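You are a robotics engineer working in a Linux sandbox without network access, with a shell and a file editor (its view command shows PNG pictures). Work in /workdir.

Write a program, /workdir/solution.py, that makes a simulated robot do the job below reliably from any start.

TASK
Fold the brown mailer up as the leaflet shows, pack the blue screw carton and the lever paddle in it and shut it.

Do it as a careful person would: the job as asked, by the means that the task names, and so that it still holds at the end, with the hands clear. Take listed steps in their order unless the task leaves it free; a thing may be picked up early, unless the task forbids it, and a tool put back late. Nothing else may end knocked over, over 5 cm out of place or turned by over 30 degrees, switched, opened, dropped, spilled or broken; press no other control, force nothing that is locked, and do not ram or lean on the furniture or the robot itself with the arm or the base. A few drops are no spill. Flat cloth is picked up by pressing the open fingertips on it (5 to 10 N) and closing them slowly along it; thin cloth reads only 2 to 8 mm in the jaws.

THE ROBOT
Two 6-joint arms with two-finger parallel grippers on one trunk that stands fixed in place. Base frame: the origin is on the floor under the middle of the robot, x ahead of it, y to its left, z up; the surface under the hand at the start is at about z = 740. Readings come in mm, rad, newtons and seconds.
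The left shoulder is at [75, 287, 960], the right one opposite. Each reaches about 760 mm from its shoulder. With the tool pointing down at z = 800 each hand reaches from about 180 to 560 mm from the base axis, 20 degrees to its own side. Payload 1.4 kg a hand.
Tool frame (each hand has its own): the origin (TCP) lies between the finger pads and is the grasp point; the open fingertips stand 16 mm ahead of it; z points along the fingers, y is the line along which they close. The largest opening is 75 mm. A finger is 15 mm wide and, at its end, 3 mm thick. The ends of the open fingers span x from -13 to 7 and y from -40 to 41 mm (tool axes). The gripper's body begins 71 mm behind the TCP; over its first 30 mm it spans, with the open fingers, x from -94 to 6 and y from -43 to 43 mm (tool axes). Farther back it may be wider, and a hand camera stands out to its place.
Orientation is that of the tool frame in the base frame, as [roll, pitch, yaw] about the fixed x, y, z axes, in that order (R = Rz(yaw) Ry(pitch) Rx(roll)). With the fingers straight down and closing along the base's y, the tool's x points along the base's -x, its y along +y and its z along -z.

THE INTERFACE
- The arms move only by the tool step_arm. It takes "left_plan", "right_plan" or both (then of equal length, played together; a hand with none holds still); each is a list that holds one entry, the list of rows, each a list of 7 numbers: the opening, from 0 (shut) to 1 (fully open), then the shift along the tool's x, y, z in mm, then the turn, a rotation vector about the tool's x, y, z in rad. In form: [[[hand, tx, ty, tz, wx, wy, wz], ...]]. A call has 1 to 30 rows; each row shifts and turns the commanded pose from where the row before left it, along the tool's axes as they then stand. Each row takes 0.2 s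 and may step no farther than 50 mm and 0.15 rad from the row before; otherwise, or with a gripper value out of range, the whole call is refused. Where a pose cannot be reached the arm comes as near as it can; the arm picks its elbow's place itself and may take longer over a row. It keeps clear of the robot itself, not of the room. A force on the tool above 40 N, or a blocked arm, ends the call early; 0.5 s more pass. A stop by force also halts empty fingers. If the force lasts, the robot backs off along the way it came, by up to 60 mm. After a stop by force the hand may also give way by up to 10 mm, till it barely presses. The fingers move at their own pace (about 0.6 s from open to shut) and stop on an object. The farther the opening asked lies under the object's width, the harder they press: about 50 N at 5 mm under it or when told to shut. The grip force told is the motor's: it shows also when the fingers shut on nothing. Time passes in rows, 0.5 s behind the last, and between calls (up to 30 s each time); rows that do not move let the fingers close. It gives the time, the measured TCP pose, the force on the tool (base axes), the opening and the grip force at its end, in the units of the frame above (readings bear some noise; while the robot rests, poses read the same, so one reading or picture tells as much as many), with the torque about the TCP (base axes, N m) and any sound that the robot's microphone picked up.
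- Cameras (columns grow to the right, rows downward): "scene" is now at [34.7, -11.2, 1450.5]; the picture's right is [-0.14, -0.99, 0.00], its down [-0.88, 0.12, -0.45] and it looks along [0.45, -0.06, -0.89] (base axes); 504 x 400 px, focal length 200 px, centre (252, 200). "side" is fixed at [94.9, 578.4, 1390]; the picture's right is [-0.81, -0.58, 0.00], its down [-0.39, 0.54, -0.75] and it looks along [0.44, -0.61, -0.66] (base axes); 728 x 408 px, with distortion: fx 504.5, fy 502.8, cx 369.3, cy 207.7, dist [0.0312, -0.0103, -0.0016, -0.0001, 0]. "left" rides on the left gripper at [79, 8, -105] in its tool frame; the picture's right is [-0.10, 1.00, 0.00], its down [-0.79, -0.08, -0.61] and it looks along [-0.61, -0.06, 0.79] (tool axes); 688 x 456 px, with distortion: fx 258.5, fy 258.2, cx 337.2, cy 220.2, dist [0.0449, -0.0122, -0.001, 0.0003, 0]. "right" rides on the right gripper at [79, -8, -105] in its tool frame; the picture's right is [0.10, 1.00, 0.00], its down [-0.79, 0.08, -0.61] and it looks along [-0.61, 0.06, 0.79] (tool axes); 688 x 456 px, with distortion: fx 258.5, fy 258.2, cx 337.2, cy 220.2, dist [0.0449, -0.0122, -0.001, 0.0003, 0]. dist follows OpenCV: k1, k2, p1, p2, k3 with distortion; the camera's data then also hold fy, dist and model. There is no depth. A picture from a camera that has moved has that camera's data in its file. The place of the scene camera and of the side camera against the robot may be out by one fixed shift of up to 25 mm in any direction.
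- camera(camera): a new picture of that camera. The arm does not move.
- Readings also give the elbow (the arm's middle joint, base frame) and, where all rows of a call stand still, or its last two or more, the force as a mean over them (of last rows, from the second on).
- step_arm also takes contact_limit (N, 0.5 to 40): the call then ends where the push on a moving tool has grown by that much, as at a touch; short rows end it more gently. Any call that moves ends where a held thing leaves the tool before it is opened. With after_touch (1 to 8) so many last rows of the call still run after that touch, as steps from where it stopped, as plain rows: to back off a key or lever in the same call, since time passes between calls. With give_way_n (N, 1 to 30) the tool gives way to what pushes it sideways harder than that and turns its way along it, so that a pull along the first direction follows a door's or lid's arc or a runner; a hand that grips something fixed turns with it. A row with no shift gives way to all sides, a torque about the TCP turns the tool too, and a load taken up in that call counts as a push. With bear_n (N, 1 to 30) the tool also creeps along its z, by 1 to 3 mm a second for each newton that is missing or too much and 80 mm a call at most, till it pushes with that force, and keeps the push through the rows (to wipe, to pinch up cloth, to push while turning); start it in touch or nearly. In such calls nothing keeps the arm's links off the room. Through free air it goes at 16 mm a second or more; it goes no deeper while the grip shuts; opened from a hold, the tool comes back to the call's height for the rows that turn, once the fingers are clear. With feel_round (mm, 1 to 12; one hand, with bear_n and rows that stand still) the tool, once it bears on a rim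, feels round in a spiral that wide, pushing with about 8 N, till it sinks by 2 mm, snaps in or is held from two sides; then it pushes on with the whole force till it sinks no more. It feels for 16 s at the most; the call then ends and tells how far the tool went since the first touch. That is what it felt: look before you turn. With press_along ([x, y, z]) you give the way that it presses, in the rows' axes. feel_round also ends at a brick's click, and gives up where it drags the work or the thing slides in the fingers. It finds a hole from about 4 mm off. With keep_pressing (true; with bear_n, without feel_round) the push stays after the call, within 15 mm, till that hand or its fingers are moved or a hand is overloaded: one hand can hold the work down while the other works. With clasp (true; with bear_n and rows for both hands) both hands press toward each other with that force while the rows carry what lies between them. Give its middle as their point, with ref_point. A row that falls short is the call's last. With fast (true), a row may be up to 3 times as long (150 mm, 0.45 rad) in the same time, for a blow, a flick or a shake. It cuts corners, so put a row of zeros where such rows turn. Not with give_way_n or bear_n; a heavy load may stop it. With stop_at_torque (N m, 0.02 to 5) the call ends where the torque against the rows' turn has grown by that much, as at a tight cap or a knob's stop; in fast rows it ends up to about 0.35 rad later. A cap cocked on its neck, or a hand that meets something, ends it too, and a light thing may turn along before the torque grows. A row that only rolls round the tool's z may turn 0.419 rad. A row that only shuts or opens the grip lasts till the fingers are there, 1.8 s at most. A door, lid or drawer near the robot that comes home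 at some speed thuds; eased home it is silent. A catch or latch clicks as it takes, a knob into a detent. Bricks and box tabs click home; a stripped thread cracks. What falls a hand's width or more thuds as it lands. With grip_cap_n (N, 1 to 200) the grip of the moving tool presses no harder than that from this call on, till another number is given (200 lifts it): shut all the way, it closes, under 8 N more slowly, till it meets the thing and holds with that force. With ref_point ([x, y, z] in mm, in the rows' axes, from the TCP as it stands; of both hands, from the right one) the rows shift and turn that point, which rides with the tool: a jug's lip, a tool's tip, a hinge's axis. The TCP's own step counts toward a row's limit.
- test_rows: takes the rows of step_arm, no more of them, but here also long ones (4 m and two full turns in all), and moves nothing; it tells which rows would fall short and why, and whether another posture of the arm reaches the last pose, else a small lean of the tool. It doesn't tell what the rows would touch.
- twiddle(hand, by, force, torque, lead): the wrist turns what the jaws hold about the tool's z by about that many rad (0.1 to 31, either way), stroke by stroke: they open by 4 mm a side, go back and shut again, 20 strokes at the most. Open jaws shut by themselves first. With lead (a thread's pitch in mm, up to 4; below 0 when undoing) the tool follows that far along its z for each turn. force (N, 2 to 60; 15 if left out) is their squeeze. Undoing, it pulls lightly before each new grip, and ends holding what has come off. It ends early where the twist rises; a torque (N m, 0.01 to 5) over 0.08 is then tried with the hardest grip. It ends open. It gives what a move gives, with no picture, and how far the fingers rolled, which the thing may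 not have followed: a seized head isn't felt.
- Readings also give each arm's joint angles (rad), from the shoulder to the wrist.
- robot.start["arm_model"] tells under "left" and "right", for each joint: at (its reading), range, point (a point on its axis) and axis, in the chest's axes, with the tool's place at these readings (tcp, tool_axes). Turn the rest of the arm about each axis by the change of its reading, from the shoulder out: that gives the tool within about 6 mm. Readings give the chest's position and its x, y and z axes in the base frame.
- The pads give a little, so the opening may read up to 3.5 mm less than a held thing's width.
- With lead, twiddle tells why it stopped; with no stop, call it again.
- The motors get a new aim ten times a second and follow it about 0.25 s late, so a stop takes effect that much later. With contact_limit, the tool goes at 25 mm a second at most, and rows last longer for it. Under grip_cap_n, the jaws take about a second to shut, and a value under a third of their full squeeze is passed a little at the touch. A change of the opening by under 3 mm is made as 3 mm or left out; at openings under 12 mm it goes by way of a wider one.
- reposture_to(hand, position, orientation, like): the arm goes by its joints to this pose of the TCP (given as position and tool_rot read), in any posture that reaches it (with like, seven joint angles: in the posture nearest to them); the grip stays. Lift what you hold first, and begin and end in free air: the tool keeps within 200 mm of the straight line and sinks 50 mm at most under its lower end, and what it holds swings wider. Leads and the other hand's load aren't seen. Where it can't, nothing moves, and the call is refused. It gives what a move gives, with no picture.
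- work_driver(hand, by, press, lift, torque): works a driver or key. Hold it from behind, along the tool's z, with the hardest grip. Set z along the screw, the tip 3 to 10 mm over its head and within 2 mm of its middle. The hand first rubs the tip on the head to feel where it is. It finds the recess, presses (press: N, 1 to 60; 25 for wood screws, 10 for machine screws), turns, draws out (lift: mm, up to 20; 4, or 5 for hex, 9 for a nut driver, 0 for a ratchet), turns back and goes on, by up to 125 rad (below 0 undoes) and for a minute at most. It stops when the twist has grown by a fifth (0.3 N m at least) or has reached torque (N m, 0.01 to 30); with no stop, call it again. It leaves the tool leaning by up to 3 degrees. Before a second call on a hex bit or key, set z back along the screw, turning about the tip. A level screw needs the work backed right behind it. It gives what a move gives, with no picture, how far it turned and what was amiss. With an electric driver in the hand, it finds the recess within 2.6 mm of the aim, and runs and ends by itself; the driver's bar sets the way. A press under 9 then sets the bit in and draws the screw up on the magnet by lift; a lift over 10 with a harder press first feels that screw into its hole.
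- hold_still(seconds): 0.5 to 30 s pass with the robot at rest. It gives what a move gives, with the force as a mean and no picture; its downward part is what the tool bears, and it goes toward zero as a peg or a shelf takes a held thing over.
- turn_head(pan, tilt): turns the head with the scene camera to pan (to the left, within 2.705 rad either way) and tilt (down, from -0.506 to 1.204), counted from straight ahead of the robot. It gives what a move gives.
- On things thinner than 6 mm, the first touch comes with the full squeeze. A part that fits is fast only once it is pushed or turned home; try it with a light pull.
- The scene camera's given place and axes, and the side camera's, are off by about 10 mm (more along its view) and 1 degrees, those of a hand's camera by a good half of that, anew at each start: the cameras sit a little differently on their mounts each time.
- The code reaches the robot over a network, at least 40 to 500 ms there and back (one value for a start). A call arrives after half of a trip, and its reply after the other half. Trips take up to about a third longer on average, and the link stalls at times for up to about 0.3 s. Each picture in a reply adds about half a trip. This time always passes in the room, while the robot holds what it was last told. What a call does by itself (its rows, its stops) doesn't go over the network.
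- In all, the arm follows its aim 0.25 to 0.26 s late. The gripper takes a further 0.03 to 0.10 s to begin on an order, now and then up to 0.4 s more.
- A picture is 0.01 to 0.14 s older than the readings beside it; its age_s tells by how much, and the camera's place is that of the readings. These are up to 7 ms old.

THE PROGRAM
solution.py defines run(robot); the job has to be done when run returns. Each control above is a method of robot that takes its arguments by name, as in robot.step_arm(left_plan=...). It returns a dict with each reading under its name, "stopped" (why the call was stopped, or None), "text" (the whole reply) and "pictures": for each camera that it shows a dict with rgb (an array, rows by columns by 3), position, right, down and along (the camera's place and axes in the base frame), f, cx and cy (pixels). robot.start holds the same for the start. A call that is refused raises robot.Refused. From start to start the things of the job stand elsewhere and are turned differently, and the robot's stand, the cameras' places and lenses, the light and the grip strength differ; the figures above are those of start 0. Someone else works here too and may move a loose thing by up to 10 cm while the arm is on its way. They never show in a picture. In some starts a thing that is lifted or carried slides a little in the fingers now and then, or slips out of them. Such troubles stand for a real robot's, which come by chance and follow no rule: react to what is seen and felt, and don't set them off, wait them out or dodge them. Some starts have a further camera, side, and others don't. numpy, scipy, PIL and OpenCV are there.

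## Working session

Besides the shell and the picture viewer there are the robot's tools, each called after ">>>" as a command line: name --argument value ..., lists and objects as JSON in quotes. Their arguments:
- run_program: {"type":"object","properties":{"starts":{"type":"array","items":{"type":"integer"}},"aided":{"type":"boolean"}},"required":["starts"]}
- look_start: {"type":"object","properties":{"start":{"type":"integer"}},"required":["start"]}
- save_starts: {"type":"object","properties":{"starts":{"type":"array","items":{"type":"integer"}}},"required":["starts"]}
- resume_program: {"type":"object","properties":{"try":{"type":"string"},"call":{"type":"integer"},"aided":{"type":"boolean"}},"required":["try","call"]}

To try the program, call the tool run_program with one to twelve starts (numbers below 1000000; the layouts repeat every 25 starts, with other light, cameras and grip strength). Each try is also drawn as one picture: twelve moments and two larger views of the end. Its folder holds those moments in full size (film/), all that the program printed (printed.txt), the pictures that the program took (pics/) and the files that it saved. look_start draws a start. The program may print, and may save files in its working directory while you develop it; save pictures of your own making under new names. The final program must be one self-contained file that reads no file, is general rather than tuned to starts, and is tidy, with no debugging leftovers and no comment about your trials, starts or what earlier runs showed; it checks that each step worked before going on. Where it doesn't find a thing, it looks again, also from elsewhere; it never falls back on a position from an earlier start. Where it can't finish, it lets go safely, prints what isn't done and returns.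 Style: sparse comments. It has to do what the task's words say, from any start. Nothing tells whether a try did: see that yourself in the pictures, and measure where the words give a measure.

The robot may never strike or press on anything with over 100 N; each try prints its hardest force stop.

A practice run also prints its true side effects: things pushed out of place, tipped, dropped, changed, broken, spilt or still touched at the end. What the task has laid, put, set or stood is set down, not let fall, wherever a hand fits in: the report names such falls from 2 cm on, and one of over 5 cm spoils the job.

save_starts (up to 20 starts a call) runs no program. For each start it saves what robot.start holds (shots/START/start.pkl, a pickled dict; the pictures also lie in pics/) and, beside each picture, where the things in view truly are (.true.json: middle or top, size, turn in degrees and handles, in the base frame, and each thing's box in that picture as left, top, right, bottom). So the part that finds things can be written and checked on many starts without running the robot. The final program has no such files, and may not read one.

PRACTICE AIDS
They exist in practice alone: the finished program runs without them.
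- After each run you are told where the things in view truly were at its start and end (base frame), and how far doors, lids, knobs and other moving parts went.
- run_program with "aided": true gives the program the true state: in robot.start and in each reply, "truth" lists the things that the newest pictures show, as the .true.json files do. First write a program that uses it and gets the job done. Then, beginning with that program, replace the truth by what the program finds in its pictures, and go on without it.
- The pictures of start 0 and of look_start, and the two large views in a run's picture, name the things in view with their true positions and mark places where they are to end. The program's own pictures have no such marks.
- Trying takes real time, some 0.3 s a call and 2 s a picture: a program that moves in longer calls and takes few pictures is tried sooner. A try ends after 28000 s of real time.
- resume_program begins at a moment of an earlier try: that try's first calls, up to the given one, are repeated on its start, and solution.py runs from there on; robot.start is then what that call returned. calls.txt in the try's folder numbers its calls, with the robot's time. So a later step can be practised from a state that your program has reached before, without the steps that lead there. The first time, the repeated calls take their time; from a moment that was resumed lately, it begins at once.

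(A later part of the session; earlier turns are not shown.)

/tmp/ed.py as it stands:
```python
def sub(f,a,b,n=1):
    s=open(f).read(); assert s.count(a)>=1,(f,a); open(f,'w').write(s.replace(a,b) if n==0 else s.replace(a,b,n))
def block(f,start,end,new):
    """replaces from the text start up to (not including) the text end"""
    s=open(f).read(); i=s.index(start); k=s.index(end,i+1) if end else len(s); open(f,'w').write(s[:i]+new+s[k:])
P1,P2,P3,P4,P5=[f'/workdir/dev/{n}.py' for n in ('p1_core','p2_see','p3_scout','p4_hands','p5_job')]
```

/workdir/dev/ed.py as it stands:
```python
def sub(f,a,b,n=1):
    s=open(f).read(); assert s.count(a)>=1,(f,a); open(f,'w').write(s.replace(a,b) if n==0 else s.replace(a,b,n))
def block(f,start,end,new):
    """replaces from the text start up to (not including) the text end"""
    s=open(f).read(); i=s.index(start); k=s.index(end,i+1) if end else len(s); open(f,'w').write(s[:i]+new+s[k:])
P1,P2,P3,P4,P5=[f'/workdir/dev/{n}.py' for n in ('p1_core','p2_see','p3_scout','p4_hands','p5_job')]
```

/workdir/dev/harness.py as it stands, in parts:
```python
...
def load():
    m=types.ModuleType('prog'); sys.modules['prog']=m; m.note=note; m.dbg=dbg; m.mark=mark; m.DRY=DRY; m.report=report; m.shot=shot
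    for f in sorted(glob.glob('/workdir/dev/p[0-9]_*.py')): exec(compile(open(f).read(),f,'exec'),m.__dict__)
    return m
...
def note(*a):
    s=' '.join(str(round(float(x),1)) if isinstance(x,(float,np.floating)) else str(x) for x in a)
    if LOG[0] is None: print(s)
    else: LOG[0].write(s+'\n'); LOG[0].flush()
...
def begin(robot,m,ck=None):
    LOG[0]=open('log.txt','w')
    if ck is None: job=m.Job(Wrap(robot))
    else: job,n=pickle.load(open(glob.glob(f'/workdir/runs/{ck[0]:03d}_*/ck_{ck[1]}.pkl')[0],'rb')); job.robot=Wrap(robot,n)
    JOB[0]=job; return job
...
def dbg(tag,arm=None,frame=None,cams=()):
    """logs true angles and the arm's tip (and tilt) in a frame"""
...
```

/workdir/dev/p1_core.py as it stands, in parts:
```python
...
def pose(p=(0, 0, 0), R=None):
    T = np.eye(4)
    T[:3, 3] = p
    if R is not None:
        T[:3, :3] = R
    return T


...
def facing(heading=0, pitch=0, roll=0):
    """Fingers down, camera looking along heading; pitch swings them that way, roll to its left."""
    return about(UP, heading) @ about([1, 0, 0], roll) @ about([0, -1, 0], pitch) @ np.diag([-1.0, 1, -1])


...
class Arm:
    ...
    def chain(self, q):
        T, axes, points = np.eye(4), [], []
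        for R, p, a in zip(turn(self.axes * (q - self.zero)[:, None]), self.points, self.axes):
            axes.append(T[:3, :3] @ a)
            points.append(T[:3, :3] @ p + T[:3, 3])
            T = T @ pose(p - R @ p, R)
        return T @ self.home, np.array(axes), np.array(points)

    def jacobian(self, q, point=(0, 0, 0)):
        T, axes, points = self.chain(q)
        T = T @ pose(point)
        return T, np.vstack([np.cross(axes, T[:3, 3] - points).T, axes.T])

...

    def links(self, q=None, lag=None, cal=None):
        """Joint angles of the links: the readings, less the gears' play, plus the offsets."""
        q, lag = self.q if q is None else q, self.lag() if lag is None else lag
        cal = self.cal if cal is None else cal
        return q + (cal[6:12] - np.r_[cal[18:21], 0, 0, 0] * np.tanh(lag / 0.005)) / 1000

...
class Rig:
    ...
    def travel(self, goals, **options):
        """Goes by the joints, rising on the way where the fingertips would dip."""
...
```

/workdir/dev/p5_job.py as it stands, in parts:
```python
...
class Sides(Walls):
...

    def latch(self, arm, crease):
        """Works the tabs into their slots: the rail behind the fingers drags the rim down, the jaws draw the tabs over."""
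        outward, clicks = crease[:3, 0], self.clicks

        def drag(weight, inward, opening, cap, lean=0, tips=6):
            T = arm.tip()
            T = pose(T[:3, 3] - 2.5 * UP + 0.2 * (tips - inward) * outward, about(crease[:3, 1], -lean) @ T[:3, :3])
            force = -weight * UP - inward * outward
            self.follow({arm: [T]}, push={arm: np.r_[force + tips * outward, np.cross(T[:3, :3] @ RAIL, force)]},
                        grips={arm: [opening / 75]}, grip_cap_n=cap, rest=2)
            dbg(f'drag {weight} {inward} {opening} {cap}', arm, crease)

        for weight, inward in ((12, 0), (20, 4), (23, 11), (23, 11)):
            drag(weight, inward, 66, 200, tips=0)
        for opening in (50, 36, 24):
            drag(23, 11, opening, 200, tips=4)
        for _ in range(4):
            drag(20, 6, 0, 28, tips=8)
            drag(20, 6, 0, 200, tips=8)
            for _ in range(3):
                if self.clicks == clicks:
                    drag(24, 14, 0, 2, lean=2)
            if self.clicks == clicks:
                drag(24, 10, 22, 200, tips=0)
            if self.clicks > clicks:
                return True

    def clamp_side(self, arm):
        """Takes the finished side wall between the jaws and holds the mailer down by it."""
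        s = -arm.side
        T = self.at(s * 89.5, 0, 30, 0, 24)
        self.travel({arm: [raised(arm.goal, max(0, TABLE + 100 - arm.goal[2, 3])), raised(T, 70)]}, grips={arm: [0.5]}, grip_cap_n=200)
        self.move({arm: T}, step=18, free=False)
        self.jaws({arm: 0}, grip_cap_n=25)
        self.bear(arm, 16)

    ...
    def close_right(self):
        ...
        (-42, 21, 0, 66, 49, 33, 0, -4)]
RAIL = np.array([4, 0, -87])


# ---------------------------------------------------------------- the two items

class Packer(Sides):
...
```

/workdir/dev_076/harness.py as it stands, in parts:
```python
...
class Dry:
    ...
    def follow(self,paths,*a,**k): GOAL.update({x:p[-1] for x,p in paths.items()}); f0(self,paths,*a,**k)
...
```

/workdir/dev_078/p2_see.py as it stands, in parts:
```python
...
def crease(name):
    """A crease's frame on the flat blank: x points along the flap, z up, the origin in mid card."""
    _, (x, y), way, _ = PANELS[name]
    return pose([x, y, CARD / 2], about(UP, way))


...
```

```bash
cd /workdir; grep -h -A4 "^shove" runs/080_start3/log.txt | cut -c1-150; python b.py 80_3 10 150; echo; python b.py 80_10 10-11 150
```

```text
shove right [144.  86.   0.] [ 560.7 -224.6  740. ] [549.  -91.1 740. ] [ 0.3  0.1 -0.9] -> [419.   14.8] 20.0
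#62 obs err [0. 0.] 0.0 moved [0. 0.] 0.0 share 96  | 
#68 shoved | box -80 -8 9 |  | tip 46 102 3 off 21 2 5 F -10 16 -8 o0 g0
#71 obs err [ 0.3 -0.1] 0.6 moved [23.1 -3.9] 0.6 share 96  | 
END 0.4@113
== roll the right side call 262 t 498.5
#271 obs err [0.6 0.4] -0.2 moved [-0.2  0.4] -0.1 share 79  | 
squeeze -2.5 69.1
#280 stroke | box -1 -0 0 | Rinner=29 Rrim=4 | tip 26 3 23 off -5 3 4 F -17 11 -30 o68 g8
squeeze -2.5 68.5
#283 stroke | box -1 -0 0 | back=65 Rbe=89 Rinner=44 | tip 25 6 23 off -5 6 3 F -18 10 -29 o65 g11
#289 ear pinched | box -2 -0 0 tilt 1 | Rbe=87 Rinner=18 | tip -91 44 41 off -1 -2 -2 F 4 10 -2 o3 g17
#290 righted | box 1 -8 3 | back=92 Lbe=85 | tip -93 11 32 off -3 -13 2 F -6 -8 -6 o3 g16
#295 obs err [ 0.8 -0.1] 0.7 moved [ 1.4 -8.5] 3.8 share 70 back:94/92 Rinner:19/18 | 
#298 ear pinched | box -1 0 -1 | Rfe=90 | tip 90 -29 35 off 0 2 -1 F -3 3 -5 o3 g18
#299 righted | box -1 1 0 | front=92 | tip 90 -24 32 off 0 0 2 F -7 16 -6 o3 g16
#302 obs err [1.5 0.5] 0.7 moved [0.7 1.6] 1.0 share 49  | Rfe=84
  [ 305 STOP row 3 (right hand): the force on the tool passed its limit  forces before [2.3, -1.5, 18.5] [-6.4, 1.3, 4.5] after [-0.1, -0.4, 2.8] [-2.
#310 over | box -1 1 0 | Rbe=90 Rfe=90 Rinner=68 Router=90 Rrim=16 | tip -18 33 71 off -5 3 5 F -10 9 -6 o50 g0
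#312 in | box -0 0 0 | Rinner=119 | tip -17 36 26 off -8 3 5 F -10 9 -11 o66 g1
#313 drag 12 0 66 200 | box -0 0 0 |  | tip -17 36 25 off 1 -0 2 F -5 7 -20 o66 g2
#314 drag 20 4 66 200 | box -1 1 0 |  | tip -19 35 25 off -1 -1 2 F -13 10 -29 o66 g2
#315 drag 23 11 66 200 | box -1 1 0 | Rinner=102 Rrim=33 | tip -22 35 24 off -1 -1 1 F -19 9 -31 o67 g6
#316 drag 23 11 66 200 | box -1 1 0 | Rinner=72 Rrim=66 | tip -25 35 22 off -2 0 1 F -18 7 -30 o67 g5
#317 drag 23 11 50 200 | box -1 1 0 | Rinner=77 | tip -19 35 19 off 8 -0 -1 F -17 8 -30 o51 g5
#318 drag 23 11 36 200 | box -1 1 0 | Rinner=87 Rrim=69 | tip -13 35 19 off 7 0 2 F -17 9 -32 o37 g6
#319 drag 23 11 24 200 | box -1 1 0 | Rrim=81 | tip -9 36 18 off 6 1 2 F -17 9 -31 o25 g5
#320 drag 20 6 0 28 | box -1 1 0 |  | tip -2 35 17 off 6 -1 1 F -4 4 -30 o23 g26
#321 drag 20 6 0 200 | box -1 1 0 | Rbe=94 Rfe=94 Rinner=91 Rrim=78 | tip -1 35 17 off 1 1 3 F -5 5 -32 o19 g47
#322 drag 24 14 0 2 | box -1 1 0 | Rbe=93 Rfe=92 | tip -6 38 20 off -3 2 5 F -11 8 -28 o24 g7
#323 drag 24 14 0 2 | box -1 1 0 |  | tip -6 40 22 off 2 2 4 F -13 7 -27 o28 g7
#324 drag 24 14 0 2 | box -1 1 0 |  | tip -6 42 25 off 1 2 5 F -11 5 -27 o32 g7
#325 drag 24 10 22 200 | box -1 1 0 | Rfe=94 Rinner=93 | tip -7 41 23 off 1 -1 1 F -23 8 -32 o30 g52
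#326 drag 20 6 0 28 | box -1 1 0 | Rrim=76 | tip 1 40 22 off 8 -1 2 F -6 4 -30 o30 g28
#327 drag 20 6 0 200 | box -1 1 0 | Rinner=95 | tip 2 40 22 off 0 -1 2 F -1 4 -30 o28 g45
#328 drag 24 14 0 2 | box -1 1 0 | Rbe=91 Rfe=91 | tip -5 44 28 off -5 4 9 F -14 6 -28 o33 g6
#329 drag 24 14 0 2 | box -1 1 0 |  | tip -4 45 30 off 2 2 4 F -14 3 -26 o38 g8
#330 drag 24 14 0 2 | box -1 1 0 |  | tip -3 46 30 off 2 0 2 F -15 3 -26 o43 g8
  [ 331 STOP row 3 (right hand): the force on the tool passed its limit  forces before [-0.2, -1.0, 18.7] [0.3, -8.0, 25.1] after [0.6, 1.5, 1.4] [-2.
  [ 333 left hand out of reach, approached as far as the arm can : row 1 (row 1: the arm would meet the other arm; short by 34.0 mm and 0.105 rad) ]
FAILED roll the right side left hand out of reach, approached as far as the arm can
  [ 335 left hand out of reach, approached as far as the arm can : row 1 (row 1: the arm would meet the other arm; short by 13.0 mm and 0.035 rad) ]

    ~~~~~~~~~~~~^^
  File "/workdir/dev/p5_job.py", line 650, in recover
    self.let_go(arm, min(1, arm.opening / 75 + 0.4), 110)
    ~~~~~~~~~~~^^^^^^^^^^^^^^^^^^^^^^^^^^^^^^^^^^^^^^^^^^
  File "/workdir/dev/p4_hands.py", line 49, in let_go
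    self.rise(arm, height=height)
    ~~~~~~~~~^^^^^^^^^^^^^^^^^^^^
  File "/workdir/dev/p4_hands.py", line 32, in rise
    self.follow({arm: [arm.near(raised(arm.tip(), z)) for z in (0, 4, 15, 40, height)]})
    ~~~~~~~~~~~^^^^^^^^^^^^^^^^^^^^^^^^^^^^^^^^^^^^^^^^^^^^^^^^^^^^^^^^^^^^^^^^^^^^^^^^^
  File "/workdir/dev/p1_core.py", line 331, in follow
    self.send(aims, grips, **options)
    ~~~~~~~~~^^^^^^^^^^^^^^^^^^^^^^^^
  File "/workdir/dev/p1_core.py", line 303, in send
    raise Overload(origin[-1] + 1 - i) if "force" in trouble or "blocked" in trouble else Failed(trouble)
prog.Failed: left hand out of reach, approached as far as the arm can

== end call 335 t 614.3


== roll the right side call 296 t 545.5
#305 obs err [ 0.8 -0.2] 0.3 moved [-0.   0.2] -0.0 share 81  | 
squeeze -2.5 68.5
#312 stroke | box -1 0 -0 | Rinner=30 Rrim=2 | tip 25 2 19 off -5 2 0 F -14 8 -27 o67 g10
squeeze -2.5 67.9
#315 stroke | box -1 0 -0 | Rinner=42 | tip 25 -6 19 off -4 -6 -1 F -10 5 -27 o66 g10
#321 ear pinched | box -2 0 -0 | Rinner=16 | tip -92 43 39 off -2 1 -3 F 2 1 -3 o2 g18
#322 righted | box 1 -9 4 | back=92 Lbe=85 | tip -94 13 31 off -4 -11 2 F -4 -8 -6 o2 g17
#327 obs err [1.1 0.5] 0.3 moved [ 2.5 -8.2] 4.0 share 74 back:93/92 Rinner:18/16 | 
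#330 ear pinched | box -0 0 1 | Rfe=90 | tip 90 -30 36 off 0 0 0 F -2 4 -6 o2 g18
#331 righted | box -0 1 2 | front=92 | tip 90 -24 33 off -0 -1 3 F -7 16 -6 o2 g15
#334 obs err [0.9 0.6] -0.4 moved [0.9 2.1] 1.3 share 60  | Rfe=82
#338 over | box -1 -1 0 | Rbe=90 Rfe=90 Rinner=64 Router=90 Rrim=23 | tip -20 29 70 off -7 -1 4 F -9 8 -8 o50 g0
#340 in | box -1 0 0 | front=86 Rinner=111 | tip -20 32 24 off -11 -1 3 F -8 8 -12 o67 g1
#341 drag 12 0 66 200 | box -1 0 0 |  | tip -19 31 22 off 0 -1 0 F -3 4 -20 o67 g0
#342 drag 20 4 66 200 | box -1 0 0 |  | tip -22 30 21 off -2 -1 2 F -11 8 -28 o67 g2
#343 drag 23 11 66 200 | box -1 0 0 | Rinner=69 Rrim=65 | tip -29 29 19 off -5 -1 0 F -15 6 -28 o67 g5
#344 drag 23 11 66 200 | box -1 0 0 | Rinner=67 Rrim=67 | tip -29 30 18 off 2 0 2 F -19 8 -31 o68 g7
#345 drag 23 11 50 200 | box -1 0 0 | Rinner=76 | tip -24 30 15 off 7 0 -1 F -14 6 -29 o50 g5
#346 drag 23 11 36 200 | box -1 0 0 | Rinner=86 Rrim=69 | tip -17 30 14 off 8 1 1 F -15 7 -32 o37 g6
#347 drag 23 11 24 200 | box -2 0 0 | Rfe=91 Rrim=79 | tip -11 32 14 off 7 2 2 F -16 7 -32 o25 g8
#348 drag 20 6 0 28 | box -2 0 0 | Rfe=93 Rinner=88 | tip -5 28 11 off 6 -3 -0 F -1 1 -30 o24 g24
#349 drag 20 6 0 200 | box -2 0 0 | Rinner=99 Rrim=72 | tip -4 28 11 off 1 -0 3 F -4 4 -33 o18 g45
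#350 drag 24 14 0 2 | box -2 0 0 |  | tip -8 31 14 off -2 3 5 F -16 9 -30 o22 g7
#351 drag 24 14 0 2 | box -2 0 0 |  | tip -8 33 17 off 2 2 5 F -14 7 -29 o25 g6
#352 drag 24 14 0 2 | box -2 0 0 |  | tip -7 35 20 off 2 2 5 F -14 7 -29 o29 g6
#353 drag 24 10 22 200 | box -2 0 0 | Rinner=105 Rrim=70 | tip -8 36 20 off 1 1 3 F -21 8 -32 o24 g24
#354 drag 20 6 0 28 | box -2 0 0 |  | tip -1 34 19 off 7 -2 2 F -3 3 -31 o24 g26
#355 drag 20 6 0 200 | box -2 0 0 | Rfe=90 Rinner=109 | tip 2 33 16 off 3 -1 -0 F -5 5 -29 o17 g50
  [ 356 heard : click, click ]
#356 drag 24 14 0 2 | box -2 0 0 | Rinner=98 Rrim=83 | tip -3 37 22 off -4 4 8 F -14 7 -29 o21 g6
#359 obs err [ 0.1 -0.1] -0.3 moved [-1.7  0.4] 0.1 share 56  | 
END 10@648 82 97 90
== roll the left side call 359 t 647.6
#368 obs err [-0.3  0.1] -0.2 moved [-0.5  0.1] 0.2 share 59  | front=88
#370 obs err [ 0. -0.] -0.3 moved [ 0.4 -0.1] -0.1 share 77  | 
  [ 375 left hand out of reach, approached as far as the arm can : row 1 (row 1: the arm would meet the robot's body; short by 9.0 mm and 0.035 rad) ]
  [ 377 right hand out of reach, approached as far as the arm can : row 1 (row 1: the arm would meet the robot's body; short by 14.0 mm and 0.035 rad)
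FAILED roll the left side right hand out of reach, approached as far as the arm can
  [ 381 right hand out of reach, approached as far as the arm can : row 1 (row 1: the arm would meet the robot's body; short by 23.0 mm and 0.052 rad)
    ~~~~~~~~~~~~^^
  File "/workdir/dev/p5_job.py", line 650, in recover
    self.let_go(arm, min(1, arm.opening / 75 + 0.4), 110)
    ~~~~~~~~~~~^^^^^^^^^^^^^^^^^^^^^^^^^^^^^^^^^^^^^^^^^^
  File "/workdir/dev/p4_hands.py", line 49, in let_go
    self.rise(arm, height=height)
    ~~~~~~~~~^^^^^^^^^^^^^^^^^^^^
  File "/workdir/dev/p4_hands.py", line 32, in rise
    self.follow({arm: [arm.near(raised(arm.tip(), z)) for z in (0, 4, 15, 40, height)]})
    ~~~~~~~~~~~^^^^^^^^^^^^^^^^^^^^^^^^^^^^^^^^^^^^^^^^^^^^^^^^^^^^^^^^^^^^^^^^^^^^^^^^^
  File "/workdir/dev/p1_core.py", line 331, in follow
    self.send(aims, grips, **options)
    ~~~~~~~~~^^^^^^^^^^^^^^^^^^^^^^^^
  File "/workdir/dev/p1_core.py", line 303, in send
    raise Overload(origin[-1] + 1 - i) if "force" in trouble or "blocked" in trouble else Failed(trouble)
prog.Failed: right hand out of reach, approached as far as the arm can

== end call 381 t 678.9
```

```bash
cd /workdir
cat > solution.py <<'EOF'
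import sys; sys.path.insert(0,'/workdir/dev')
from harness import *
m=load(); globals().update({k:v for k,v in m.__dict__.items() if k[0]!='_'})
@guard
def run(robot):
    j=begin(robot,m,(80,262)); r=j.robot; L=j.left
    j.travel({L:pose([270,330,850],facing(0))})
    def st(rows,show=False):
        a=r.step_arm(left_plan=[rows]); note(a['left_position'],a['left_tool_rot'],a['left_contact_force'],a['stopped'])
        if show: note(a['text'][:900])
    z=[0,0,0,0,0,0,0]
    st([z]); st([[0,30,0,0,0,0,0]]*4+[z],True); st([z]); st([[0,-30,0,0,0,0,0]]*4+[z]); st([z])
    st([[0,30,0,0,0,0,0]]*4+[[0,-30,0,0,0,0,0]]*4+[z],True)
EOF
ls runs/080_start3/ck_* runs/080_start10/ck_* | tr '\n' ' '; sed -i "s|glob.glob(f'/workdir/runs/{ck\[0\]:03d}_\*/ck_{ck\[1\]}.pkl')|glob.glob(f'/workdir/runs/{ck[0]:03d}_*{ck[2] if ck[2:] else str()}/ck_{ck[1]}.pkl')|" dev/harness.py; grep -n "ck\[0\]" dev/harness.py
```

```text
runs/080_start10/ck_100.pkl runs/080_start10/ck_102.pkl runs/080_start10/ck_104.pkl runs/080_start10/ck_125.pkl runs/080_start10/ck_142.pkl runs/080_start10/ck_151.pkl runs/080_start10/ck_165.pkl runs/080_start10/ck_187.pkl runs/080_start10/ck_208.pkl runs/080_start10/ck_217.pkl runs/080_start10/ck_226.pkl runs/080_start10/ck_260.pkl runs/080_start10/ck_296.pkl runs/080_start10/ck_359.pkl runs/080_start10/ck_381.pkl runs/080_start10/ck_43.pkl runs/080_start10/ck_56.pkl runs/080_start10/ck_72.pkl runs/080_start10/ck_74.pkl runs/080_start10/ck_82.pkl runs/080_start10/ck_91.pkl runs/080_start3/ck_106.pkl runs/080_start3/ck_121.pkl runs/080_start3/ck_130.pkl runs/080_start3/ck_146.pkl runs/080_start3/ck_168.pkl runs/080_start3/ck_189.pkl runs/080_start3/ck_198.pkl runs/080_start3/ck_228.pkl runs/080_start3/ck_262.pkl runs/080_start3/ck_335.pkl runs/080_start3/ck_43.pkl runs/080_start3/ck_45.pkl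 runs/080_start3/ck_60.pkl runs/080_start3/ck_71.pkl runs/080_start3/ck_86.pkl runs/080_start3/ck_88.pkl 65:    else: job,n=pickle.load(open(glob.glob(f'/workdir/runs/{ck[0]:03d}_*{ck[2] if ck[2:] else str()}/ck_{ck[1]}.pkl')[0],'rb')); job.robot=Wrap(robot,n)
```

>>> resume_program --try "080_start3" --call 262 --aided true

```text
start 3: the program ran to its end; ended at 508 s after 7 calls; force stops 0; side effects: none; picture: runs/081_start3/film.png
truly, at the start (base frame, mm): brown mailer middle [449.0, -89.0, 741.0], turned -79.0 degrees; blue screw carton middle [570.0, 259.0, 750.0], turned 81.0 degrees; brown mailer inside top [453.0, -88.0, 743.0], turned -79.0 degrees; lever paddle middle [362.0, -327.0, 748.0], turned 29.0 degrees; brown mailer right front ear middle [384.0, -218.0, 741.0], turned to -0.0 degrees (shut 90.0, open 0.0); brown mailer front wall middle [361.0, -105.0, 741.0], turned to 0.0 degrees (shut 90.0, open 0.0); brown mailer right outer wall middle [472.0, -213.0, 741.0], turned to -0.0 degrees (shut 90.0, open 0.0); brown mailer right wall top middle [478.0, -248.0, 741.0], turned to 0.0 degrees (shut 90.0, open 0.0); brown mailer right inner wall middle [485.0, -283.0, 741.0], turned to 0.0 degrees (shut 90.0, open 0.0); brown mailer left front ear middle [341.0, 8.0, 741.0], turned to -0.0 degrees (shut 90.0, open 0.0); brown mailer right back ear middle [556.0, -186.0, 741.0], turned to 0.0 degrees (shut 90.0, open 0.0); brown mailer back wall middle [536.0, -73.0, 741.0], turned to -0.0 degrees (shut 90.0, open 0.0); brown mailer left outer wall middle [425.0, 35.0, 741.0], turned to -0.0 degrees (shut 90.0, open 0.0); brown mailer left wall top middle [419.0, 70.0, 741.0], turned to 0.0 degrees (shut 90.0,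 open 0.0); brown mailer right lid wing middle [642.0, -161.0, 741.0], turned to 0.0 degrees (shut 90.0, open 0.0); brown mailer left back ear middle [514.0, 40.0, 741.0], turned to 0.0 degrees (shut 90.0, open 0.0)
truly, at the end (base frame, mm): brown mailer middle [386.0, -2.0, 741.0], turned -91.0 degrees; blue screw carton middle [400.0, 452.0, 750.0], turned -2.0 degrees; brown mailer inside top [390.0, -2.0, 743.0], turned -91.0 degrees; lever paddle middle [397.0, -462.0, 748.0], turned -2.0 degrees; brown mailer left inner wall middle [391.0, 195.0, 742.0], turned to 0.0 degrees (shut 90.0, open 0.0); brown mailer left wall top middle [390.0, 160.0, 742.0], turned to 0.0 degrees (shut 90.0, open 0.0); brown mailer left outer wall middle [389.0, 124.0, 742.0], turned to 0.0 degrees (shut 90.0, open 0.0); brown mailer left front ear middle [355.0, 93.0, 774.0], turned to 81.9 degrees (shut 90.0, open 0.0); brown mailer left back ear middle [438.0, 87.0, 781.0], turned to 90.6 degrees (shut 90.0, open 0.0); brown mailer left lid wing middle [517.0, 101.0, 835.0], turned to 0.1 degrees (shut 90.0, open 0.0); brown mailer front wall middle [327.0, 0.0, 774.0], turned to 85.9 degrees (shut 90.0, open 0.0); brown mailer right inner wall middle [381.0, -199.0, 742.0], turned to -0.0 degrees (shut 90.0, open 0.0); brown mailer back wall middle [458.0, -3.0, 770.0], turned to 61.6 degrees (shut 90.0, open 0.0); brown mailer lid middle [515.0, -5.0, 835.0], turned to -20.2 degrees (shut 90.0, open 0.0); brown mailer right wall top middle [382.0, -163.0, 742.0], turned to -0.0 degrees (shut 90.0, open 0.0); brown mailer tuck flap middle [569.0, -6.0, 897.0], turned to 21.5 degrees (shut 90.0, open 0.0)
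truly, parts that move: brown mailer right front ear turns from 90 (shut) to 0 (open) degrees: -0 at the start, -60.6 to 156 on the way, 84.4 at the end; brown mailer front wall turns from 90 (shut) to 0 (open) degrees: 0 at the start, 0 to 157.8 on the way, 85.9 at the end; brown mailer right outer wall turns from 90 (shut) to 0 (open) degrees: -0 at the start, -0 to 0.4 on the way, 0.3 at the end; brown mailer right wall top turns from 90 (shut) to 0 (open) degrees: 0 at the start, 0 to 0 on the way, -0 at the end; brown mailer right inner wall turns from 90 (shut) to 0 (open) degrees: 0 at the start, 0 to 0 on the way, -0 at the end; brown mailer left front ear turns from 90 (shut) to 0 (open) degrees: -0 at the start, -67.4 to 154.3 on the way, 81.9 at the end; brown mailer right back ear turns from 90 (shut) to 0 (open) degrees: 0 at the start, -27.9 to 165.3 on the way, 87.1 at the end; brown mailer back wall turns from 90 (shut) to 0 (open) degrees: -0 at the start, -0 to 147 on the way, 61.6 at the end
```

```bash
cd /workdir; cut -c1-700 $(ls -td runs/* | head -1)/log.txt | grep -v -E "^(left|right)_|^chest|^head"
```

```text
[277.6, 328.4, 865.6] [-3.129, 0.033, -3.1] [6.8, 2.7, -0.7] None
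  [ 265 left hand out of reach, approached as far as the arm can : row 2 (row 2: the arm would meet the robot's body; short by 12.0 mm and 0.0 rad) ]
[231.6, 324.2, 864.7] [-3.131, 0.051, -3.098] [6.2, 0.6, 1.0] None
time_s: 502.5
left hand out of reach, approached as far as the arm can: row 2 (row 2: the arm would meet the robot's body; short by 12.0 mm and 0.0 rad)
left joints allow a turn about the tool's z of: [2.094, 0.0]
[230.7, 324.1, 864.4] [-3.131, 0.049, -3.098] [6.6, 1.2, 0.7] None
[351.8, 332.8, 872.2] [-3.133, 0.093, -3.1] [-7.9, 0.8, -0.4] None
[350.4, 332.5, 872.5] [-3.133, 0.087, -3.1] [-7.9, 1.2, -1.3] None
[352.5, 331.9, 869.1] [-3.133, 0.093, -3.1] [-8.3, 0.6, -0.5] None
time_s: 508.1
left joints allow a turn about the tool's z of: [2.094, -2.094]
== end call 269 t 508.1
real s 5.3 {'step_arm': array([ 7.,  5., 10.])}
```

```bash
cd /workdir/dev; python - <<'EOF'
from ed import *
sub(P1,'''    def links(self, q=None''','''    def felt_aim(self, reply):
        """The motors' aim, as told by their torques."""
        wrench = np.r_[np.divide(reply[self.name + "_contact_force"], 1000), reply[self.name + "_wrist_torque"]]
        return self.q - self.jacobian(self.q)[1].T @ wrench / STIFFNESS

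    def links(self, q=None''')
block(P5,'    def latch(self','    def clamp_side(','''    def latch(self, arm, crease):
        """Works the tabs into their slots: the rail behind the fingers presses the rim down, the jaws draw the tabs over."""
        outward, clicks = crease[:3, 0], self.clicks

        def drag(weight, inward, tips, opening, cap=200, T=None):
            T = arm.tip() if T is None else T
            T = pose(T[:3, 3] - 2.5 * UP + 0.2 * (tips - inward) * outward, T[:3, :3])
            force = -weight * UP - inward * outward
            self.follow({arm: [T]}, push={arm: np.r_[force + tips * outward, np.cross(T[:3, :3] @ RAIL, force)]},
                        grips={arm: [opening / 75]}, grip_cap_n=cap, rest=2)
            dbg(f'drag {weight} {inward} {tips} {opening} {cap}', arm, crease)

        for weight, inward, tips, opening in PREBEND:
            drag(weight, inward, tips, opening)
        for _ in range(4):
            drag(*CLOSE[0])
            drag(*CLOSE[1])
            aligned = arm.tip()
            for press in PRESSES:
                if self.clicks == clicks:
                    drag(*press, aligned)
            if self.clicks > clicks:
                return True

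''')
sub(P5,"RAIL = np.array([4, 0, -87])\n","""RAIL = np.array([4, 0, -87])
PREBEND = [(12, 0, 0, 66), (20, 4, 0, 66), (23, 11, 0, 66), (23, 11, 0, 66), (23, 11, 4, 50), (23, 11, 4, 36), (23, 11, 4, 26)]
CLOSE = [(8, 0, 2, 26), (8, 0, 2, 0, 20)]
PRESSES = [(20, 6, 6, 0, 2), (26, 9, 6, 0, 2), (26, 12, 6, 0, 2)]
""")
EOF
cd ..; cat > solution.py <<'EOF'
import sys; sys.path.insert(0,'/workdir/dev')
from harness import *
m=load(); globals().update({k:v for k,v in m.__dict__.items() if k[0]!='_'})
@guard
def run(robot):
    j=begin(robot,m,(80,262)); take=m.Rig.take; s0=m.Rig.send; last=[None]; out=[]
    def send(self,*a,**k):
        s0(self,*a,**k); out.append([j.robot.n]+[int(v) for arm in j.arms for v in np.round(arm.chain(arm.felt_aim(j.robot.last))[0][:3,3]-arm.sent[:3,3])])
    m.Rig.send=send
    try: j.close_right()
    finally: note('FELT',out)
EOF
```

```text
(no output)
```

>>> resume_program --try "080_start3" --call 262 --aided true

```text
start 3: the program ran to its end; ended at 627 s after 80 calls; force stops 0; side effects: spares left back ear is still touched; picture: runs/082_start3/film.png
truly, at the start (base frame, mm): brown mailer middle [449.0, -89.0, 741.0], turned -79.0 degrees; blue screw carton middle [570.0, 259.0, 750.0], turned 81.0 degrees; brown mailer inside top [453.0, -88.0, 743.0], turned -79.0 degrees; lever paddle middle [362.0, -327.0, 748.0], turned 29.0 degrees; brown mailer right front ear middle [384.0, -218.0, 741.0], turned to -0.0 degrees (shut 90.0, open 0.0); brown mailer front wall middle [361.0, -105.0, 741.0], turned to 0.0 degrees (shut 90.0, open 0.0); brown mailer right outer wall middle [472.0, -213.0, 741.0], turned to -0.0 degrees (shut 90.0, open 0.0); brown mailer right wall top middle [478.0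, -248.0, 741.0], turned to 0.0 degrees (shut 90.0, open 0.0); brown mailer right inner wall middle [485.0, -283.0, 741.0], turned to 0.0 degrees (shut 90.0, open 0.0); brown mailer left front ear middle [341.0, 8.0, 741.0], turned to -0.0 degrees (shut 90.0, open 0.0); brown mailer right back ear middle [556.0, -186.0, 741.0], turned to 0.0 degrees (shut 90.0, open 0.0); brown mailer back wall middle [536.0, -73.0, 741.0], turned to -0.0 degrees (shut 90.0, open 0.0); brown mailer left outer wall middle [425.0, 35.0, 741.0], turned to -0.0 degrees (shut 90.0, open 0.0); brown mailer left wall top middle [419.0, 70.0, 741.0], turned to 0.0 degrees (shut 90.0, open 0.0); brown mailer right lid wing middle [642.0, -161.0, 741.0], turned to 0.0 degrees (shut 90.0, open 0.0); brown mailer left back ear middle [514.0, 40.0, 741.0], turned to 0.0 degrees (shut 90.0, open 0.0)
truly, at the end (base frame, mm): brown mailer middle [377.0, -1.0, 741.0], turned -87.0 degrees; blue screw carton middle [400.0, 452.0, 750.0], turned -2.0 degrees; brown mailer inside top [381.0, 0.0, 743.0], turned -87.0 degrees; lever paddle middle [397.0, -462.0, 748.0], turned -2.0 degrees; brown mailer left back ear middle [402.0, 93.0, 772.0], turned to 85.9 degrees (shut 90.0, open 0.0); brown mailer right lid wing middle [454.0, -103.0, 859.0], turned to -0.1 degrees (shut 90.0, open 0.0); brown mailer left front ear middle [340.0, 91.0, 773.0], turned to 81.8 degrees (shut 90.0, open 0.0); brown mailer left outer wall middle [370.0, 125.0, 742.0], turned to 0.0 degrees (shut 90.0, open 0.0); brown mailer right inner wall middle [383.0, -101.0, 806.0], turned to 61.6 degrees (shut 90.0, open 0.0); brown mailer left wall top middle [368.0, 161.0, 742.0], turned to 0.0 degrees (shut 90.0, open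 0.0); brown mailer lid middle [448.0, 3.0, 859.0], turned to -20.5 degrees (shut 90.0, open 0.0); brown mailer left lid wing middle [442.0, 109.0, 859.0], turned to -0.8 degrees (shut 90.0, open 0.0); brown mailer right wall top middle [385.0, -133.0, 796.0], turned to 53.7 degrees (shut 90.0, open 0.0); brown mailer back wall middle [432.0, 2.0, 774.0], turned to 92.4 degrees (shut 90.0, open 0.0); brown mailer right outer wall middle [384.0, -114.0, 767.0], turned to 51.8 degrees (shut 90.0, open 0.0); brown mailer right front ear middle [350.0, -94.0, 773.0], turned to 85.6 degrees (shut 90.0, open 0.0)
truly, parts that move: brown mailer right front ear turns from 90 (shut) to 0 (open) degrees: -0 at the start, -0 to 91 on the way, 85.6 at the end; brown mailer front wall turns from 90 (shut) to 0 (open) degrees: 0 at the start, 0 to 92.4 on the way, 88.7 at the end; brown mailer right outer wall turns from 90 (shut) to 0 (open) degrees: -0 at the start, -0.1 to 90.4 on the way, 51.8 at the end; brown mailer right wall top turns from 90 (shut) to 0 (open) degrees: 0 at the start, 0 to 92.2 on the way, 53.7 at the end; brown mailer right inner wall turns from 90 (shut) to 0 (open) degrees: 0 at the start, 0 to 115.6 on the way, 61.6 at the end; brown mailer left front ear turns from 90 (shut) to 0 (open) degrees: -0 at the start, -0 to 81.9 on the way, 81.8 at the end; brown mailer right back ear turns from 90 (shut) to 0 (open) degrees: 0 at the start, 0 to 92.3 on the way, 89.8 at the end; brown mailer back wall turns from 90 (shut) to 0 (open) degrees: -0 at the start, -0 to 92.4 on the way, 92.4 at the end
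```

```bash
cd /workdir; cat > l.sh <<'EOF'
#!/bin/bash
# l.sh PATTERN [width]: newest log from the first line that matches
sed -n "/$1/,\$p" $(ls -td /workdir/runs/* | head -1)/log.txt | grep -v -E "^(real|==|squeeze|search)" | sed 's/STOPPED stopped in/STOP/; s/wall top/rim/g; s/the held thing left the tool/HELD/; s/ | box [-0-9]* [-0-9]* [-0-9]* | / | /; s/ off [-0-9]* [-0-9]* [-0-9]*//' | cut -c1-${2:-140}
EOF
chmod +x l.sh; ./l.sh righted | grep -v FELT; grep FELT $(ls -td runs/* | head -1)/log.txt | tr -d ',' | sed 's/\] \[/|/g'
```

```text
#290 righted | back=92 Lbe=86 | tip -93 8 30 F -4 -6 -6 o3 g18
#295 obs err [ 1.3 -0.2] 0.3 moved [  0.8 -11.6] 3.5 share 76 back:94/92 Rinner:19/18 | 
#298 ear pinched | Rfe=91 | tip 90 -29 35 F -2 2 -5 o3 g19
#299 righted | front=92 | tip 90 -23 32 F -8 17 -6 o3 g16
#302 obs err [0.7 0.4] 0.3 moved [0.5 1.5] 1.0 share 50  | Rfe=84
#306 over | Rbe=90 Rfe=90 Rinner=77 Router=90 Rrim=14 | tip -21 27 66 F -10 8 -5 o50 g1
#308 in | front=89 Rinner=116 Rrim=12 | tip -21 32 25 F -12 11 -13 o66 g2
#309 drag 12 0 0 66 200 |  | tip -22 30 24 F -6 8 -22 o66 g1
#310 drag 20 4 0 66 200 |  | tip -24 29 23 F -12 9 -29 o66 g2
#311 drag 23 11 0 66 200 | Rinner=101 Rrim=30 | tip -29 28 22 F -21 9 -31 o67 g5
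#312 drag 23 11 0 66 200 | Rinner=63 Rrim=66 | tip -35 29 22 F -20 9 -29 o67 g5
#313 drag 23 11 4 50 200 | Rinner=75 | tip -25 29 18 F -17 7 -31 o51 g6
#314 drag 23 11 4 36 200 | Rinner=86 Rrim=69 | tip -17 31 18 F -18 8 -34 o37 g7
#315 drag 23 11 4 26 200 | Rinner=84 Rrim=82 | tip -11 32 18 F -17 8 -33 o27 g9
  [ 316 STOP row 4 (right hand): HELD; the comma forces before [1.4, 0.4, 19.3] [-4.6, -11.8, 31.0] after [0.3, 1.5, 3.6] [-0.9, 0.4, 2.4] ]
#320 drag 8 0 2 26 200 |  | tip -9 36 24 F -5 5 -21 o26 g4
#321 drag 8 0 2 0 20 |  | tip -8 37 24 F 0 2 -19 o25 g16
#322 drag 20 6 6 0 2 |  | tip -5 32 18 F -1 4 -27 o25 g6
#323 drag 26 9 6 0 2 |  | tip -7 33 18 F -8 8 -30 o25 g6
#324 drag 26 12 6 0 2 |  | tip -10 35 23 F -10 5 -22 o25 g6
#325 drag 8 0 2 26 200 | Rinner=71 Rrim=91 | tip -10 38 24 F 0 0 -16 o28 g12
#326 drag 8 0 2 0 20 |  | tip -10 38 24 F 1 3 -19 o27 g16
#327 drag 20 6 6 0 2 |  | tip -6 33 18 F -0 3 -27 o27 g6
#328 drag 26 9 6 0 2 |  | tip -11 35 23 F -8 3 -21 o28 g6
#329 drag 26 12 6 0 2 |  | tip -10 34 19 F -10 10 -33 o28 g6
#330 drag 8 0 2 26 200 |  | tip -10 38 25 F -2 3 -22 o27 g12
#331 drag 8 0 2 0 20 |  | tip -10 39 26 F 0 3 -19 o26 g16
#332 drag 20 6 6 0 2 |  | tip -7 34 20 F -1 3 -28 o27 g5
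#333 drag 26 9 6 0 2 |  | tip -10 35 20 F -9 6 -31 o27 g6
#334 drag 26 12 6 0 2 |  | tip -11 37 24 F -8 6 -21 o27 g6
#335 drag 8 0 2 26 200 |  | tip -10 39 27 F 0 1 -19 o27 g5
#336 drag 8 0 2 0 20 |  | tip -10 40 27 F 1 2 -19 o26 g20
#337 drag 20 6 6 0 2 |  | tip -8 36 21 F 2 1 -28 o26 g6
#338 drag 26 9 6 0 2 | Rinner=70 | tip -8 37 21 F -8 7 -31 o26 g6
#339 drag 26 12 6 0 2 |  | tip -13 37 25 F -10 3 -22 o27 g6
#342 obs err [0.7 0.5] 0.6 moved [-2.   1.2] 0.3 share 46  | Rfe=86 Rinner=62 Router=52 Rrim=54
FELT [[263 -17 3 -7 6 1 -9|264 -7 12 -9 9 -3 -9|265 -15 22 -14 2 0 -8|266 -17 17 -10 10 -3 -8|267 -31 18 -9 3 3 -6|268 0 -2 -1 6 2 -8|269 -32 17 -5 6 -1 -7|270 -31 14 -4 -5 1 0|272 -24 13 -5 1 2 0|273 -20 17 -4 -42 -13 -11|274 -33 17 -5 -42 -13 -8|275 -28 14 -5 21 15 5|276 -23 11 -4 -3 -3 0|277 -27 18 -5 25 11 -1|278 -20 6 -3 28 11 0|279 -32 17 -5 29 16 2|280 -25 14 -5 17 25 1|281 -27 16 -6 -15 -8 -2|282 -23 11 -4 8 4 2|283 -28 20 -6 20 27 -2|284 -28 18 -5 -18 -13 0|285 -30 18 -7 0 -1 -5|286 4 -2 -5 6 1 -4|287 81 -43 28 3 1 -3|288 -8 10 -2 2 -1 -4|289 -11 6 -7 8 0 -3|290 -41 30 -25 -3 0 -5|291 -33 31 -23 4 2 -5|292 -26 22 -13 -8 -6 -7|293 -5 8 -2 3 -1 -5|294 -12 7 -4 1 -6 -5|296 -9 5 -2 24 27 18|297 -8 1 -2 -8 -2 -1|298 -6 3 0 1 0 1|299 -16 7 -6 58 40 26|300 -12 3 -4 -16 -8 -6|301 -9 2 -3 -1 0 -5|303 -11 11 -3 9 -7 -11|304 -18 11 -4 28 -17 -6|305 -11 5 -4 8 18 18|307 -12 5 -3 10 26 15|309 1 -2 1 -19 -12 -12|310 -10 7 -3 -21 -4 -9|311 -1 0 0 0 9 5|312 -4 6 -2 1 11 6|313 -12 11 -5 -12 3 -3|314 -5 5 -4 -7 7 -1|315 -16 9 -5 -2 6 1|317 -9 -3 -7 0 -6 -2|318 -5 -1 -5 6 2 5|319 -7 0 -5 0 2 -1|320 -2 4 -4 2 15 2|320 -2 4 -4 2 15 2|321 -10 5 -6 -1 -17 -2|322 3 -3 -1 -9 -5 -6|323 -6 -1 -4 10 25 5|324 -5 -3 -5 9 16 6|325 -4 -6 -3 -10 -25 -8|326 0 -10 -2 -6 -17 -4|327 -5 2 -5 -10 -5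 -8|328 -5 1 -5 14 30 11|329 -1 2 -3 13 29 10|330 -3 -2 -5 -16 -14 -11|331 -11 3 -6 -7 -17 -5|332 -2 0 -3 -12 0 -7|333 -7 -4 -5 -2 16 0|334 -3 0 -4 14 14 11|335 -7 0 -6 -12 -14 -10|336 -1 -2 -4 5 -6 3|337 2 -3 -3 2 9 1|338 -7 -2 -5 4 18 2|339 -10 -2 -6 11 23 9|340 -8 2 -5 9 -2 6|341 -13 6 -8 15 8 17]]
```

```bash
cd /workdir; ls; ls dev; wc -l dev/p*.py; cat solution.py
```

```text
b.py
chk.sh
dev
dev_076
dev_078
dry.py
geo.py
l.sh
l2.sh
last.sh
pics
runs
shots
solution.py
start0
summ.py
v
__pycache__
an1.py
an10.py
an11.py
an12.py
an13.py
an14.py
an15.py
an16.py
an17.py
an2.py
an20.py
an21.py
an3.py
an4.py
an5.py
an6.py
an7.py
an8.py
an9.py
base0.py
cam0.py
coll.py
coll0.py
coll1.py
coll2.py
coll_actual.pkl
coll_open.pkl
ed.py
expA.py
fit0.py
harness.py
old_job.txt
ov.py
p1_core.py
p2_see.py
p3_scout.py
p4_hands.py
p5_job.py
plan.py
reach.py
reach2.py
reach3.py
reach4.py
reach5.py
sheetv.py
t1.py
views.py
  456 dev/p1_core.py
  325 dev/p2_see.py
  132 dev/p3_scout.py
  141 dev/p4_hands.py
  690 dev/p5_job.py
   38 dev/plan.py
 1782 total
import sys; sys.path.insert(0,'/workdir/dev')
from harness import *
m=load(); globals().update({k:v for k,v in m.__dict__.items() if k[0]!='_'})
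@guard
def run(robot):
    j=begin(robot,m,(80,262)); take=m.Rig.take; s0=m.Rig.send; last=[None]; out=[]
    def send(self,*a,**k):
        s0(self,*a,**k); out.append([j.robot.n]+[int(v) for arm in j.arms for v in np.round(arm.chain(arm.felt_aim(j.robot.last))[0][:3,3]-arm.sent[:3,3])])
    m.Rig.send=send
    try: j.close_right()
    finally: note('FELT',out)
```

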